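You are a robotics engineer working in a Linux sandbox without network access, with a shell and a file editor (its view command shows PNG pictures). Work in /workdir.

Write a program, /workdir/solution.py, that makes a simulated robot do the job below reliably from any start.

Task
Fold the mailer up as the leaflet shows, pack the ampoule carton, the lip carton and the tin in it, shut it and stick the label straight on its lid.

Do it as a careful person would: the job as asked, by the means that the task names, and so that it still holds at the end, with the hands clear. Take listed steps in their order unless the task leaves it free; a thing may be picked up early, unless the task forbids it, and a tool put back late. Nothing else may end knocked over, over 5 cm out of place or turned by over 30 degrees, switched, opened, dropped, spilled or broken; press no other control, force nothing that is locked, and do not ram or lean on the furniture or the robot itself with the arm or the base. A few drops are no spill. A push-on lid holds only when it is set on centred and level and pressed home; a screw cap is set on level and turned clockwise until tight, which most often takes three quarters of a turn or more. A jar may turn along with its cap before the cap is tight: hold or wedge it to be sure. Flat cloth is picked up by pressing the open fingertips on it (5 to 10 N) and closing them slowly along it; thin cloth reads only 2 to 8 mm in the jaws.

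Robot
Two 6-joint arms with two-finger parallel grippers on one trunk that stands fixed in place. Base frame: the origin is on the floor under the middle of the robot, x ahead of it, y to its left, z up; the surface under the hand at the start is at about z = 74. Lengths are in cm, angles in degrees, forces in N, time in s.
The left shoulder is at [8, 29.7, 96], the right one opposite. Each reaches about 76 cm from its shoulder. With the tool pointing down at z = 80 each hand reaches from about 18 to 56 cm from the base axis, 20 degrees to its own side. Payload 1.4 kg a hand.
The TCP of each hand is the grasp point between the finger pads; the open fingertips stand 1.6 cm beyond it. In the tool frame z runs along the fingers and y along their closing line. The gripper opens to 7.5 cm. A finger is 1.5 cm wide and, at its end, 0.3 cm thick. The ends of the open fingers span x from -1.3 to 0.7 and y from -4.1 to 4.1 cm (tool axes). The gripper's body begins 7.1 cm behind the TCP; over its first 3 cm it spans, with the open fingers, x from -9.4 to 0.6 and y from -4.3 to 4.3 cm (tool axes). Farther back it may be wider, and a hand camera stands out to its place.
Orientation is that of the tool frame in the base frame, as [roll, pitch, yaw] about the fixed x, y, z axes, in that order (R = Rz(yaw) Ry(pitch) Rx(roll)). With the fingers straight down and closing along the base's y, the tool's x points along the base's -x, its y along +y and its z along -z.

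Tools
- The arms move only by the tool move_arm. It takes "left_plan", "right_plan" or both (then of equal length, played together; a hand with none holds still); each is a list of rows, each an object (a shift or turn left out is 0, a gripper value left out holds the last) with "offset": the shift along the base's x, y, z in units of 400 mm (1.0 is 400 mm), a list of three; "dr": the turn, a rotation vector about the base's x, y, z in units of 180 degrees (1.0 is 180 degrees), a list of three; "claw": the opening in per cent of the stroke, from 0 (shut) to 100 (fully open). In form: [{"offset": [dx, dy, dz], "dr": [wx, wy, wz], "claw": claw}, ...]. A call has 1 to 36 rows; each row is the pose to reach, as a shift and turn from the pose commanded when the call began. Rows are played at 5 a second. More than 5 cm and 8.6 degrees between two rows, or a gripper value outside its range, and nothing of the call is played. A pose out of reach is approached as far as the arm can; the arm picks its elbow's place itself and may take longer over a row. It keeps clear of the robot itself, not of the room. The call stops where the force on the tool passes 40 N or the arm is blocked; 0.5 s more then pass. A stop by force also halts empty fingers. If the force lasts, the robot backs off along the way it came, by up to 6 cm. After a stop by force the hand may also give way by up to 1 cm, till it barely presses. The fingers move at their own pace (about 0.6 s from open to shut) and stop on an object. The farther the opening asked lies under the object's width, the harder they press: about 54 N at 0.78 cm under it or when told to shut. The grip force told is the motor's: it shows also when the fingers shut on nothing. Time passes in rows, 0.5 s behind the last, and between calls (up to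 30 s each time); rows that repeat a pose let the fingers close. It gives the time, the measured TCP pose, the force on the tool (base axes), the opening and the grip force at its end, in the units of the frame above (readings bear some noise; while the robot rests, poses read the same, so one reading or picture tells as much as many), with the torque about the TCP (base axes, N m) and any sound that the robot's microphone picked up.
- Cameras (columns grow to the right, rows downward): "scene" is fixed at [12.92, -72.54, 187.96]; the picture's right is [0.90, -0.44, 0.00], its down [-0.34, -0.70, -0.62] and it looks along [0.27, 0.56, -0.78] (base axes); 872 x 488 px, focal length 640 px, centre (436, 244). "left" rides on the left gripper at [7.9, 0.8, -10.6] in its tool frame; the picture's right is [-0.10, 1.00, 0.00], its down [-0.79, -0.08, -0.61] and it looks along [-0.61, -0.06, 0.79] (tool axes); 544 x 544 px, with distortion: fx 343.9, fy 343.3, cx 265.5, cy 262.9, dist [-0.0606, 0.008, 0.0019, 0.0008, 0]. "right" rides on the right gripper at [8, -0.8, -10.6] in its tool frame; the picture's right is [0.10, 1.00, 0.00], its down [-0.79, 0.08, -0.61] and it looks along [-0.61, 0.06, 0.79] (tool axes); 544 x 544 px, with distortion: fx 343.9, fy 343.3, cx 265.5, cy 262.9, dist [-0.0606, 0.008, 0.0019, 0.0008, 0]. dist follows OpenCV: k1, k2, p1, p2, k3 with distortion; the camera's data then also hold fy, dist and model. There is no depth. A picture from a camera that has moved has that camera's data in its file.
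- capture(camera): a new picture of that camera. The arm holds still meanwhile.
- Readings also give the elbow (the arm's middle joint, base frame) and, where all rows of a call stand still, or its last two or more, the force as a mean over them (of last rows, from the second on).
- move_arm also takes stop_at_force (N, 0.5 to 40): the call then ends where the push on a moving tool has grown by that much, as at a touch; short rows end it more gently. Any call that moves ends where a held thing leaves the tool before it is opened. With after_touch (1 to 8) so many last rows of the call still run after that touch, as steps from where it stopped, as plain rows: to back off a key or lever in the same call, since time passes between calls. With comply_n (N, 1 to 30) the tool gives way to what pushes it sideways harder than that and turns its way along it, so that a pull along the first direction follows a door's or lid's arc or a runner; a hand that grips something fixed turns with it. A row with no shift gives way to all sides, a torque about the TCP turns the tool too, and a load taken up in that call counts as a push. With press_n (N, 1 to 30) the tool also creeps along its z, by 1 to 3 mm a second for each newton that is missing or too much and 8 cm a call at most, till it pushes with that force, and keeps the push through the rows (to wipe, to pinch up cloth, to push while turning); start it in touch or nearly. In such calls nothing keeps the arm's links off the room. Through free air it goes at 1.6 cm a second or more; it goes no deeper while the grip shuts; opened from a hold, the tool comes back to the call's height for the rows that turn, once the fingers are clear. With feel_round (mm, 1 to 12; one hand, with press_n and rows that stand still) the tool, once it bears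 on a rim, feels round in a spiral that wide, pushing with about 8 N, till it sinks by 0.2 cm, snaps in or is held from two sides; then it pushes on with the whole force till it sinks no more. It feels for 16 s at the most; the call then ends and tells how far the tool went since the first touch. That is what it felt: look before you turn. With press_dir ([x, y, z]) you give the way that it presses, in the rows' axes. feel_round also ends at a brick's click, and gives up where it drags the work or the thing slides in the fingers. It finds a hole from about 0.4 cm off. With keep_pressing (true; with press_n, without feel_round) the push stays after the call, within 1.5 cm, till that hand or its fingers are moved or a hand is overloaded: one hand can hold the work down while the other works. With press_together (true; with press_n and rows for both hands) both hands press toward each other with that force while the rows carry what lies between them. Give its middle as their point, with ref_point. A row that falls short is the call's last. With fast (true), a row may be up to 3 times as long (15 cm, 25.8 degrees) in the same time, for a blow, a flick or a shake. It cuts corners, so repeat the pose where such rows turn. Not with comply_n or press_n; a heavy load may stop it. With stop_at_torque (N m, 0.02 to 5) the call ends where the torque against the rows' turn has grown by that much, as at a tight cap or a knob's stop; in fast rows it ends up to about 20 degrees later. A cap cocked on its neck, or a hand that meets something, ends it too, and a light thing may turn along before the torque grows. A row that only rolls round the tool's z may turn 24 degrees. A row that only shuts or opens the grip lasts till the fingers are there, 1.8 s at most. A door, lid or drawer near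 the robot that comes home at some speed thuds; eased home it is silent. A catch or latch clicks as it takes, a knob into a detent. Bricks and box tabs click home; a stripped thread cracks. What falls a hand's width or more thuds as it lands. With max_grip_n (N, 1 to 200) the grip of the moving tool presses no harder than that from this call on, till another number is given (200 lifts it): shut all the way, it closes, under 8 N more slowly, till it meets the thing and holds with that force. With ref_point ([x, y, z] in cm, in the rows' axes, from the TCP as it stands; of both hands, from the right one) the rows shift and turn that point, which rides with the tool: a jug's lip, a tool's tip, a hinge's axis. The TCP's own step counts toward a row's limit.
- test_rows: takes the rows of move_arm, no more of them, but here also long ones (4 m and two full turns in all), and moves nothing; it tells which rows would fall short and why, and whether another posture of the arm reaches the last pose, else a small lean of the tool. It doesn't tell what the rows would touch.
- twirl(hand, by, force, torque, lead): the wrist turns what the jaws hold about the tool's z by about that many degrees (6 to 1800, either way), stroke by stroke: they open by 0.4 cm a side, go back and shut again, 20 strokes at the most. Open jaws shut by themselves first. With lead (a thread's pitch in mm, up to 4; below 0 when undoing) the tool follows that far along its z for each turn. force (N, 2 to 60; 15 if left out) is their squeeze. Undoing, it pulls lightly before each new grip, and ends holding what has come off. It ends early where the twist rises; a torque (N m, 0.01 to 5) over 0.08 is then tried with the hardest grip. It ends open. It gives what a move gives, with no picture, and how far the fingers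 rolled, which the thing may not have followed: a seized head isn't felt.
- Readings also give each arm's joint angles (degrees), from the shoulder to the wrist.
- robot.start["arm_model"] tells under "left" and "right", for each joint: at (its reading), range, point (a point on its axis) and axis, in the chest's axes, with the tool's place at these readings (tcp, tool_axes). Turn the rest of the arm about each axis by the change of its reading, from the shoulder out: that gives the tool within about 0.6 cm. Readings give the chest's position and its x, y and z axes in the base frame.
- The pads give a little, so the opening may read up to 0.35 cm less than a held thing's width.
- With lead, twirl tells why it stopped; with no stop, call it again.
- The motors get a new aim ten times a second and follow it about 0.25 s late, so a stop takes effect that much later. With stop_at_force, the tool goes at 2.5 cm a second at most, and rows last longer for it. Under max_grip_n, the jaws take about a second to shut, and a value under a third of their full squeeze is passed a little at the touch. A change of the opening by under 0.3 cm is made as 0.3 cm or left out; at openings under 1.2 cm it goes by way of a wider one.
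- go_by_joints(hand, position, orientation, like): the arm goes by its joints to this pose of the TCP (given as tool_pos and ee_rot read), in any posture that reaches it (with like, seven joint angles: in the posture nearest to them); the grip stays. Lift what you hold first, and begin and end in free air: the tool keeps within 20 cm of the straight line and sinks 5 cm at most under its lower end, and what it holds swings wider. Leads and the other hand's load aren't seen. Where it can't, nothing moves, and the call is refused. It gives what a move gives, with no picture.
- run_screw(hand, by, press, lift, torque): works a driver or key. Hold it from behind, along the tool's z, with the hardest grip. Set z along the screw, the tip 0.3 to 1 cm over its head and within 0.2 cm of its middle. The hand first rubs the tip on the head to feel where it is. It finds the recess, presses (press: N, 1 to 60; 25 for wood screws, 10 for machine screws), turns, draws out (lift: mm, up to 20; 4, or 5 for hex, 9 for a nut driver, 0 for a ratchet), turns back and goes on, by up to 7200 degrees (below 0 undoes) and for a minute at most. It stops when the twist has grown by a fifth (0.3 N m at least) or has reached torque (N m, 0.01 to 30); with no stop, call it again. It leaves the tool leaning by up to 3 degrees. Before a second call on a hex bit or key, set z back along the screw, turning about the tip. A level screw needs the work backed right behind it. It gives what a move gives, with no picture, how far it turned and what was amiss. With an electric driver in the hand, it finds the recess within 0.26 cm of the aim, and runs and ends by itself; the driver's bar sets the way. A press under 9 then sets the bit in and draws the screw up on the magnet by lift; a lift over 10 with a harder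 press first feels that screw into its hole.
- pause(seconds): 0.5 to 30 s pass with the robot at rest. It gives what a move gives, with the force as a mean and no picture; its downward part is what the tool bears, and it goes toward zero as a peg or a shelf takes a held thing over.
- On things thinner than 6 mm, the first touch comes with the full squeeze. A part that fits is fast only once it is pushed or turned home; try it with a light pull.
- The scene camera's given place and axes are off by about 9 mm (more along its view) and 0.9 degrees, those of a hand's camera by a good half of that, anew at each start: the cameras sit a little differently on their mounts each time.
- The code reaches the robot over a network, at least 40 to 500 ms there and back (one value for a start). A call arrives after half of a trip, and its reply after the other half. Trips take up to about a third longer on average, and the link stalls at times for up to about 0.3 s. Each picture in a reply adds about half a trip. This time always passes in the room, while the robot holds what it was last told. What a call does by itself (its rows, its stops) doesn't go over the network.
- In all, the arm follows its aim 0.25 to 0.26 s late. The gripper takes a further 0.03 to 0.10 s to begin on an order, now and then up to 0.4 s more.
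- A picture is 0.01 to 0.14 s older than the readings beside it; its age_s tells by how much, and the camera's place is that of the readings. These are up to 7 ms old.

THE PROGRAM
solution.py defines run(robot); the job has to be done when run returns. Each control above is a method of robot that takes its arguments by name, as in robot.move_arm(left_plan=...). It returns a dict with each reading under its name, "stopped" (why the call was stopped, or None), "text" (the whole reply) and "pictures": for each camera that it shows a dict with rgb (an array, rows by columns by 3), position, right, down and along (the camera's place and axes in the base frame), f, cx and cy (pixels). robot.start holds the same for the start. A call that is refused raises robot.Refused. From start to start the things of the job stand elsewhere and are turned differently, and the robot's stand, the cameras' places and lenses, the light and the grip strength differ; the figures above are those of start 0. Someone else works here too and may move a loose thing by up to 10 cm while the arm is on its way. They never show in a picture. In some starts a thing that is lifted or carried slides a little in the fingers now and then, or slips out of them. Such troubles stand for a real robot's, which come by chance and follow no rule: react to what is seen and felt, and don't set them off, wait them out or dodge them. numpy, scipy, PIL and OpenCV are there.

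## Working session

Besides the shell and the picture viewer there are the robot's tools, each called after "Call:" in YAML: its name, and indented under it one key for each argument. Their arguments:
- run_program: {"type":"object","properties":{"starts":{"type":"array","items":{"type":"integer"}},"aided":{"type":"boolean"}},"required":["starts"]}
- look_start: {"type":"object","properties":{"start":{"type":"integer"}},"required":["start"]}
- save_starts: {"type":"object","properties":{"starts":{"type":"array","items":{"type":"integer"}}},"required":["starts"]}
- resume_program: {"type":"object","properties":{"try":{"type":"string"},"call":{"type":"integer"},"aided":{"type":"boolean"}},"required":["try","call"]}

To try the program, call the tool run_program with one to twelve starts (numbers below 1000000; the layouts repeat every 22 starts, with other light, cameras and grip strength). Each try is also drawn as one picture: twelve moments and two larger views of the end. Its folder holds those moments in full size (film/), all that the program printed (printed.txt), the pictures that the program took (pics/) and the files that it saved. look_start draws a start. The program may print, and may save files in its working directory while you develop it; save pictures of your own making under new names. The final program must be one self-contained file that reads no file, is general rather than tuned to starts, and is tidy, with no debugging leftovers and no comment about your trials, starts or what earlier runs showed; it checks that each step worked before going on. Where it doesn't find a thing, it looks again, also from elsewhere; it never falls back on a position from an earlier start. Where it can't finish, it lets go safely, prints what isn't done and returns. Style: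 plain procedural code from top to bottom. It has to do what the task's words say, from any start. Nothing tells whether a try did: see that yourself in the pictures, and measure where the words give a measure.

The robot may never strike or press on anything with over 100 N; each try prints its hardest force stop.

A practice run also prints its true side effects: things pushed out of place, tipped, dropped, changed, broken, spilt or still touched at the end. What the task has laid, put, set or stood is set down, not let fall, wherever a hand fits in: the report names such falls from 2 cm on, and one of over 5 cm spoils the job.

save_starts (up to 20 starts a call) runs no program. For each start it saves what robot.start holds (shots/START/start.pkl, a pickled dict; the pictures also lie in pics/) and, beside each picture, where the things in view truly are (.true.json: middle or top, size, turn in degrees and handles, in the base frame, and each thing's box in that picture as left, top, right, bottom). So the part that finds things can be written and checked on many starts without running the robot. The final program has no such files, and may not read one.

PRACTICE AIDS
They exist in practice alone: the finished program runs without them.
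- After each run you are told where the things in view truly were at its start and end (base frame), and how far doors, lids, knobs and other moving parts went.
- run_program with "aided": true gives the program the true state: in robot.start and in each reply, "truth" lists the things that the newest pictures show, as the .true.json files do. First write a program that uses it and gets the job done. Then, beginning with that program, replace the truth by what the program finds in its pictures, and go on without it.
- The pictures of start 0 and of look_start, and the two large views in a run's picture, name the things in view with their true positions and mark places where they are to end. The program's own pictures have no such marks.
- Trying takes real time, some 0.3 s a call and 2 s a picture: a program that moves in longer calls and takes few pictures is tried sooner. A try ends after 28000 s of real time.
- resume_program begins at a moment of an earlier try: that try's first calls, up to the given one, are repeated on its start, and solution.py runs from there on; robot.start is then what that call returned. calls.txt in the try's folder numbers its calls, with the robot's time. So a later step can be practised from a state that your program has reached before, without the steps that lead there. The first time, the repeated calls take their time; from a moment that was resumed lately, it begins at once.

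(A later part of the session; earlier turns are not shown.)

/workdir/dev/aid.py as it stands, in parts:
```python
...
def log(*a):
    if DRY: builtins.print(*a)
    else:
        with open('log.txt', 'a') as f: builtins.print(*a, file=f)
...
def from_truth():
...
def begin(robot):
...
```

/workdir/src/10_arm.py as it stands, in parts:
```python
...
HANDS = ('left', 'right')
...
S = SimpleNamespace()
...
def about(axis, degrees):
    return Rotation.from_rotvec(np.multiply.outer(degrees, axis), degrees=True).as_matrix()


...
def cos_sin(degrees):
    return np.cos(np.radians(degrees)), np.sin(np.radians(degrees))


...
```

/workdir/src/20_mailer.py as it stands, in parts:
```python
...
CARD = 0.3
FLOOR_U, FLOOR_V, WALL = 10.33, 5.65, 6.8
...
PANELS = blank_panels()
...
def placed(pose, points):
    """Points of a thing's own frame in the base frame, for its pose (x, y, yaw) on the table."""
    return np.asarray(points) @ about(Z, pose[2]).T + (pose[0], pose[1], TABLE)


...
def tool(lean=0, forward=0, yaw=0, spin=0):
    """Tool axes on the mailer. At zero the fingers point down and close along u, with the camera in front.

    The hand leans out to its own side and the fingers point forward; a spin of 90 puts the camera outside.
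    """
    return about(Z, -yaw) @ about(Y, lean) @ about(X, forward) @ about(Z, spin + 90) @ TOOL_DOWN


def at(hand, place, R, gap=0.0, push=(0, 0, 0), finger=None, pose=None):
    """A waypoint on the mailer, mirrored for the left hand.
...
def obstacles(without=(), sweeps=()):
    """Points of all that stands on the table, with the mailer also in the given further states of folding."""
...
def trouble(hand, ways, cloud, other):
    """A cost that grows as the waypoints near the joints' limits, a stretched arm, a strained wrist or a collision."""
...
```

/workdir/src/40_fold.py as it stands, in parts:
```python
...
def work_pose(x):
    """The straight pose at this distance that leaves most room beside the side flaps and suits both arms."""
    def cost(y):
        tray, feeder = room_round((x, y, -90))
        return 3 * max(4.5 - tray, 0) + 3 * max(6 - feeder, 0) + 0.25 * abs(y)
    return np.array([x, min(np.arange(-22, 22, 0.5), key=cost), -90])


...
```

View /workdir/v/a.png

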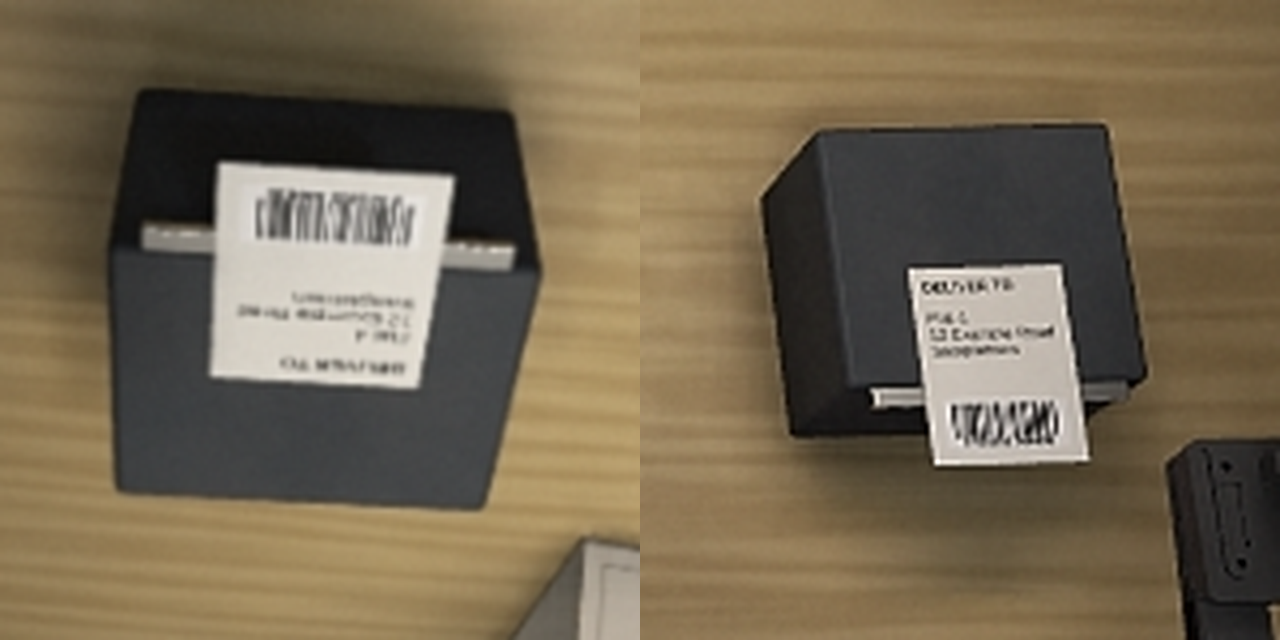

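View /workdir/v/leaf.png

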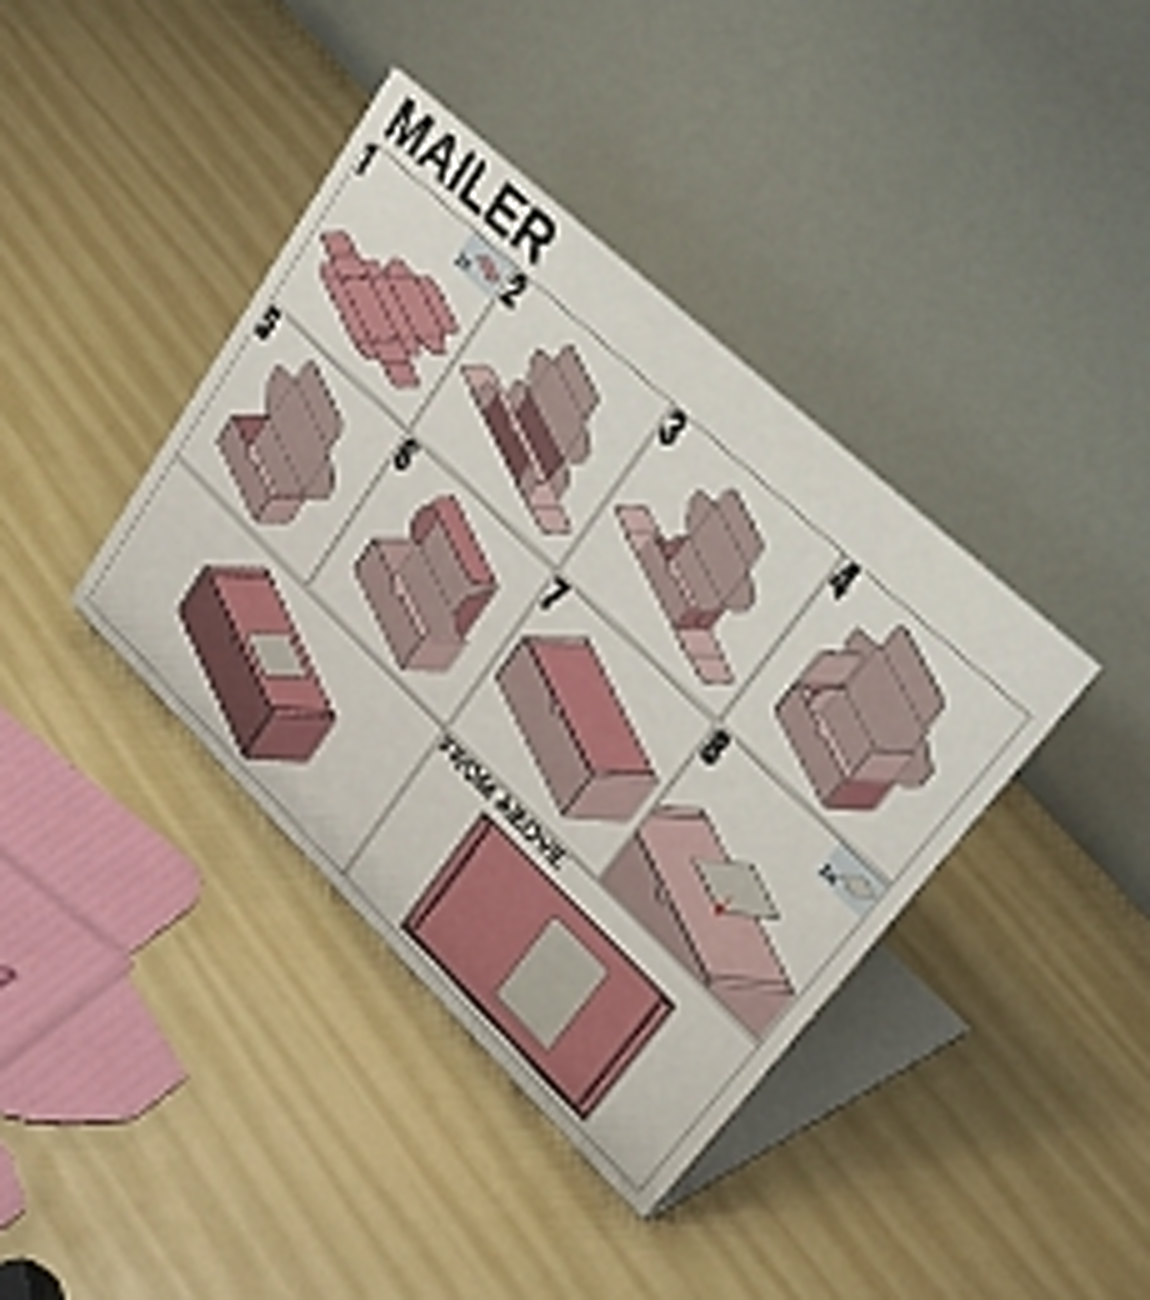

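```bash
cd /workdir && cat > src/60_label.py <<'EOF'


# ---------------------------------------------------------------- the label

LABEL_U, LABEL_HALF = 2.1, np.array([3.0, 4.0])
FEEDER_TOP, LID_TOP = 7.5, WALL + CARD


def at_label(pose, height, hold, tilt, gap, back=0.0, up=0.0):
    """A waypoint of the right hand that pinches the label's near end by its faces. The hold is the hand's yaw and spin."""
    R = about(X, -tilt) @ tool(0, 90, -hold[0], hold[1])
    tip = np.array([1.7 * cos_sin(hold[0])[1], 1.3 - LABEL_HALF[1], height + up]) - back * R[:, 2] * (1, 1, 0)
    return at('right', tip, R, gap, pose=pose)


def label_taking_ways(hold, tilt):
    return [at_label(S.places['label'], FEEDER_TOP, hold, tilt, gap, back, up)
            for gap, back, up in ((4, 4.5, 0.5), (4, 0, 0.5), (0, 0, 0.7), (0, 0, 5))]


def label_place():
    return np.array([*placed(S.mailer, (LABEL_U, 0, 0))[:2], S.mailer[2]])


def label_laying_ways(hold, tilt):
    return [at_label(label_place(), LID_TOP, hold, tilt, gap, back, up)
            for gap, back, up in ((0, 0, 5), (0, 0, 1.3), (0.9, 0, 1.3), (0.9, 4, 1.6))]
EOF
cat > dev/p3.py <<'EOF'
BOX = {'front wall': 89, 'back wall': 89, 'lid': 90, 'tuck flap': 90, **{f'{h} {n}': a for h in HANDS for n, a in (('wing', 90), ('front ear', 90), ('back ear', 90), ('outer wall', 90), ('wall top', 84), ('inner wall', 96))}}
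def run(robot):
    begin(robot); from_truth(); S.folds.update(BOX)
    S.mailer = work_pose(max(S.edge + 8, 38))
    out = []
    for hold in product((0, 20, 40, 60, -20, -40), (90, -90)):
        r = []
        for f, without in ((label_taking_ways, ['label', 'feeder']), (label_laying_ways, list(PANELS))):
            c = [(trouble('right', f(hold, t), obstacles(without=without), None), t) for t in (8, 15, 22, 30, 40, 50)]
            r.append(next((t for k, t in c if k < 3), 99))
        if max(r) < 99: out.append(f'{hold[0]},{"+-"[hold[1] < 0]}:{r[0]}/{r[1]}')
    log(S.places['label'], S.mailer, ' '.join(out))
EOF
dev/mk dev/p3.py -d 0 1 2 3 6 8 10 12 14 15 17 21 | grep -v "^dry\|^---"
```

```text
~^^^^^^^^^^^^^^^^^^^^^^^^^^^^^^^^^^^^^^^^^^^^^^^^^^^^^
                                       for name, points in PANEL_POINTS.items() if name not in without]))
                                       ^^^^^^^^^^^^^^^^^^^^^^^^^^^^^^^^^^^^^^^^^^^^^^^^^^^^^^^^^^^^^^^^^
    return _nx.concatenate(arrs, 0, dtype=dtype, casting=casting)
           ~~~~~~~~~~~~~~~^^^^^^^^^^^^^^^^^^^^^^^^^^^^^^^^^^^^^^^
ValueError: need at least one array to concatenate

~^^^^^^^^^^^^^^^^^^^^^^^^^^^^^^^^^^^^^^^^^^^^^^^^^^^^^
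                                       for name, points in PANEL_POINTS.items() if name not in without]))
                                       ^^^^^^^^^^^^^^^^^^^^^^^^^^^^^^^^^^^^^^^^^^^^^^^^^^^^^^^^^^^^^^^^^
    return _nx.concatenate(arrs, 0, dtype=dtype, casting=casting)
           ~~~~~~~~~~~~~~~^^^^^^^^^^^^^^^^^^^^^^^^^^^^^^^^^^^^^^^
ValueError: need at least one array to concatenate

~^^^^^^^^^^^^^^^^^^^^^^^^^^^^^^^^^^^^^^^^^^^^^^^^^^^^^
                                       for name, points in PANEL_POINTS.items() if name not in without]))
                                       ^^^^^^^^^^^^^^^^^^^^^^^^^^^^^^^^^^^^^^^^^^^^^^^^^^^^^^^^^^^^^^^^^
    return _nx.concatenate(arrs, 0, dtype=dtype, casting=casting)
           ~~~~~~~~~~~~~~~^^^^^^^^^^^^^^^^^^^^^^^^^^^^^^^^^^^^^^^
ValueError: need at least one array to concatenate

~^^^^^^^^^^^^^^^^^^^^^^^^^^^^^^^^^^^^^^^^^^^^^^^^^^^^^
                                       for name, points in PANEL_POINTS.items() if name not in without]))
                                       ^^^^^^^^^^^^^^^^^^^^^^^^^^^^^^^^^^^^^^^^^^^^^^^^^^^^^^^^^^^^^^^^^
    return _nx.concatenate(arrs, 0, dtype=dtype, casting=casting)
           ~~~~~~~~~~~~~~~^^^^^^^^^^^^^^^^^^^^^^^^^^^^^^^^^^^^^^^
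ValueError: need at least one array to concatenate

~^^^^^^^^^^^^^^^^^^^^^^^^^^^^^^^^^^^^^^^^^^^^^^^^^^^^^
                                       for name, points in PANEL_POINTS.items() if name not in without]))
                                       ^^^^^^^^^^^^^^^^^^^^^^^^^^^^^^^^^^^^^^^^^^^^^^^^^^^^^^^^^^^^^^^^^
    return _nx.concatenate(arrs, 0, dtype=dtype, casting=casting)
           ~~~~~~~~~~~~~~~^^^^^^^^^^^^^^^^^^^^^^^^^^^^^^^^^^^^^^^
ValueError: need at least one array to concatenate

~^^^^^^^^^^^^^^^^^^^^^^^^^^^^^^^^^^^^^^^^^^^^^^^^^^^^^
                                       for name, points in PANEL_POINTS.items() if name not in without]))
                                       ^^^^^^^^^^^^^^^^^^^^^^^^^^^^^^^^^^^^^^^^^^^^^^^^^^^^^^^^^^^^^^^^^
    return _nx.concatenate(arrs, 0, dtype=dtype, casting=casting)
           ~~~~~~~~~~~~~~~^^^^^^^^^^^^^^^^^^^^^^^^^^^^^^^^^^^^^^^
ValueError: need at least one array to concatenate

~^^^^^^^^^^^^^^^^^^^^^^^^^^^^^^^^^^^^^^^^^^^^^^^^^^^^^
                                       for name, points in PANEL_POINTS.items() if name not in without]))
                                       ^^^^^^^^^^^^^^^^^^^^^^^^^^^^^^^^^^^^^^^^^^^^^^^^^^^^^^^^^^^^^^^^^
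    return _nx.concatenate(arrs, 0, dtype=dtype, casting=casting)
           ~~~~~~~~~~~~~~~^^^^^^^^^^^^^^^^^^^^^^^^^^^^^^^^^^^^^^^
ValueError: need at least one array to concatenate

~^^^^^^^^^^^^^^^^^^^^^^^^^^^^^^^^^^^^^^^^^^^^^^^^^^^^^
                                       for name, points in PANEL_POINTS.items() if name not in without]))
                                       ^^^^^^^^^^^^^^^^^^^^^^^^^^^^^^^^^^^^^^^^^^^^^^^^^^^^^^^^^^^^^^^^^
    return _nx.concatenate(arrs, 0, dtype=dtype, casting=casting)
           ~~~~~~~~~~~~~~~^^^^^^^^^^^^^^^^^^^^^^^^^^^^^^^^^^^^^^^
ValueError: need at least one array to concatenate

~^^^^^^^^^^^^^^^^^^^^^^^^^^^^^^^^^^^^^^^^^^^^^^^^^^^^^
                                       for name, points in PANEL_POINTS.items() if name not in without]))
                                       ^^^^^^^^^^^^^^^^^^^^^^^^^^^^^^^^^^^^^^^^^^^^^^^^^^^^^^^^^^^^^^^^^
    return _nx.concatenate(arrs, 0, dtype=dtype, casting=casting)
           ~~~~~~~~~~~~~~~^^^^^^^^^^^^^^^^^^^^^^^^^^^^^^^^^^^^^^^
ValueError: need at least one array to concatenate

~^^^^^^^^^^^^^^^^^^^^^^^^^^^^^^^^^^^^^^^^^^^^^^^^^^^^^
                                       for name, points in PANEL_POINTS.items() if name not in without]))
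                                       ^^^^^^^^^^^^^^^^^^^^^^^^^^^^^^^^^^^^^^^^^^^^^^^^^^^^^^^^^^^^^^^^^
    return _nx.concatenate(arrs, 0, dtype=dtype, casting=casting)
           ~~~~~~~~~~~~~~~^^^^^^^^^^^^^^^^^^^^^^^^^^^^^^^^^^^^^^^
ValueError: need at least one array to concatenate

~^^^^^^^^^^^^^^^^^^^^^^^^^^^^^^^^^^^^^^^^^^^^^^^^^^^^^
                                       for name, points in PANEL_POINTS.items() if name not in without]))
                                       ^^^^^^^^^^^^^^^^^^^^^^^^^^^^^^^^^^^^^^^^^^^^^^^^^^^^^^^^^^^^^^^^^
    return _nx.concatenate(arrs, 0, dtype=dtype, casting=casting)
           ~~~~~~~~~~~~~~~^^^^^^^^^^^^^^^^^^^^^^^^^^^^^^^^^^^^^^^
ValueError: need at least one array to concatenate

~^^^^^^^^^^^^^^^^^^^^^^^^^^^^^^^^^^^^^^^^^^^^^^^^^^^^^
                                       for name, points in PANEL_POINTS.items() if name not in without]))
                                       ^^^^^^^^^^^^^^^^^^^^^^^^^^^^^^^^^^^^^^^^^^^^^^^^^^^^^^^^^^^^^^^^^
    return _nx.concatenate(arrs, 0, dtype=dtype, casting=casting)
           ~~~~~~~~~~~~~~~^^^^^^^^^^^^^^^^^^^^^^^^^^^^^^^^^^^^^^^
ValueError: need at least one array to concatenate
```

```bash
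cd /workdir && ls && ls src dev && wc -l src/* dev/*.py
```

```text
dev
old
pics
runs
shots
solution.py
src
start0
v
dev:
aid.py
base.py
coll.py
coll0.py
e2.py
e3.py
e_lift.py
exp.py
kin.py
lg
mk
p1.py
p2.py
p3.py
probes.py
sheet.py
t1.py
t10.py
t2.py
t3.py
t4.py
t5.py
t6.py
t7.py
t8.py
t9.py
truthlook.py

src:
10_arm.py
20_mailer.py
40_fold.py
45_walls.py
50_pack.py
55_lid.py
60_label.py
   282 src/10_arm.py
   227 src/20_mailer.py
   299 src/40_fold.py
    88 src/45_walls.py
    76 src/50_pack.py
   102 src/55_lid.py
    27 src/60_label.py
   115 dev/aid.py
    34 dev/base.py
    26 dev/coll.py
    19 dev/coll0.py
    27 dev/e2.py
    56 dev/e3.py
    32 dev/e_lift.py
    74 dev/exp.py
    38 dev/kin.py
    12 dev/p1.py
    15 dev/p2.py
    12 dev/p3.py
     1 dev/probes.py
    14 dev/sheet.py
    13 dev/t1.py
     6 dev/t10.py
    29 dev/t2.py
    17 dev/t3.py
    21 dev/t4.py
    33 dev/t5.py
    48 dev/t6.py
     8 dev/t7.py
    26 dev/t8.py
    16 dev/t9.py
     6 dev/truthlook.py
  1799 total
```

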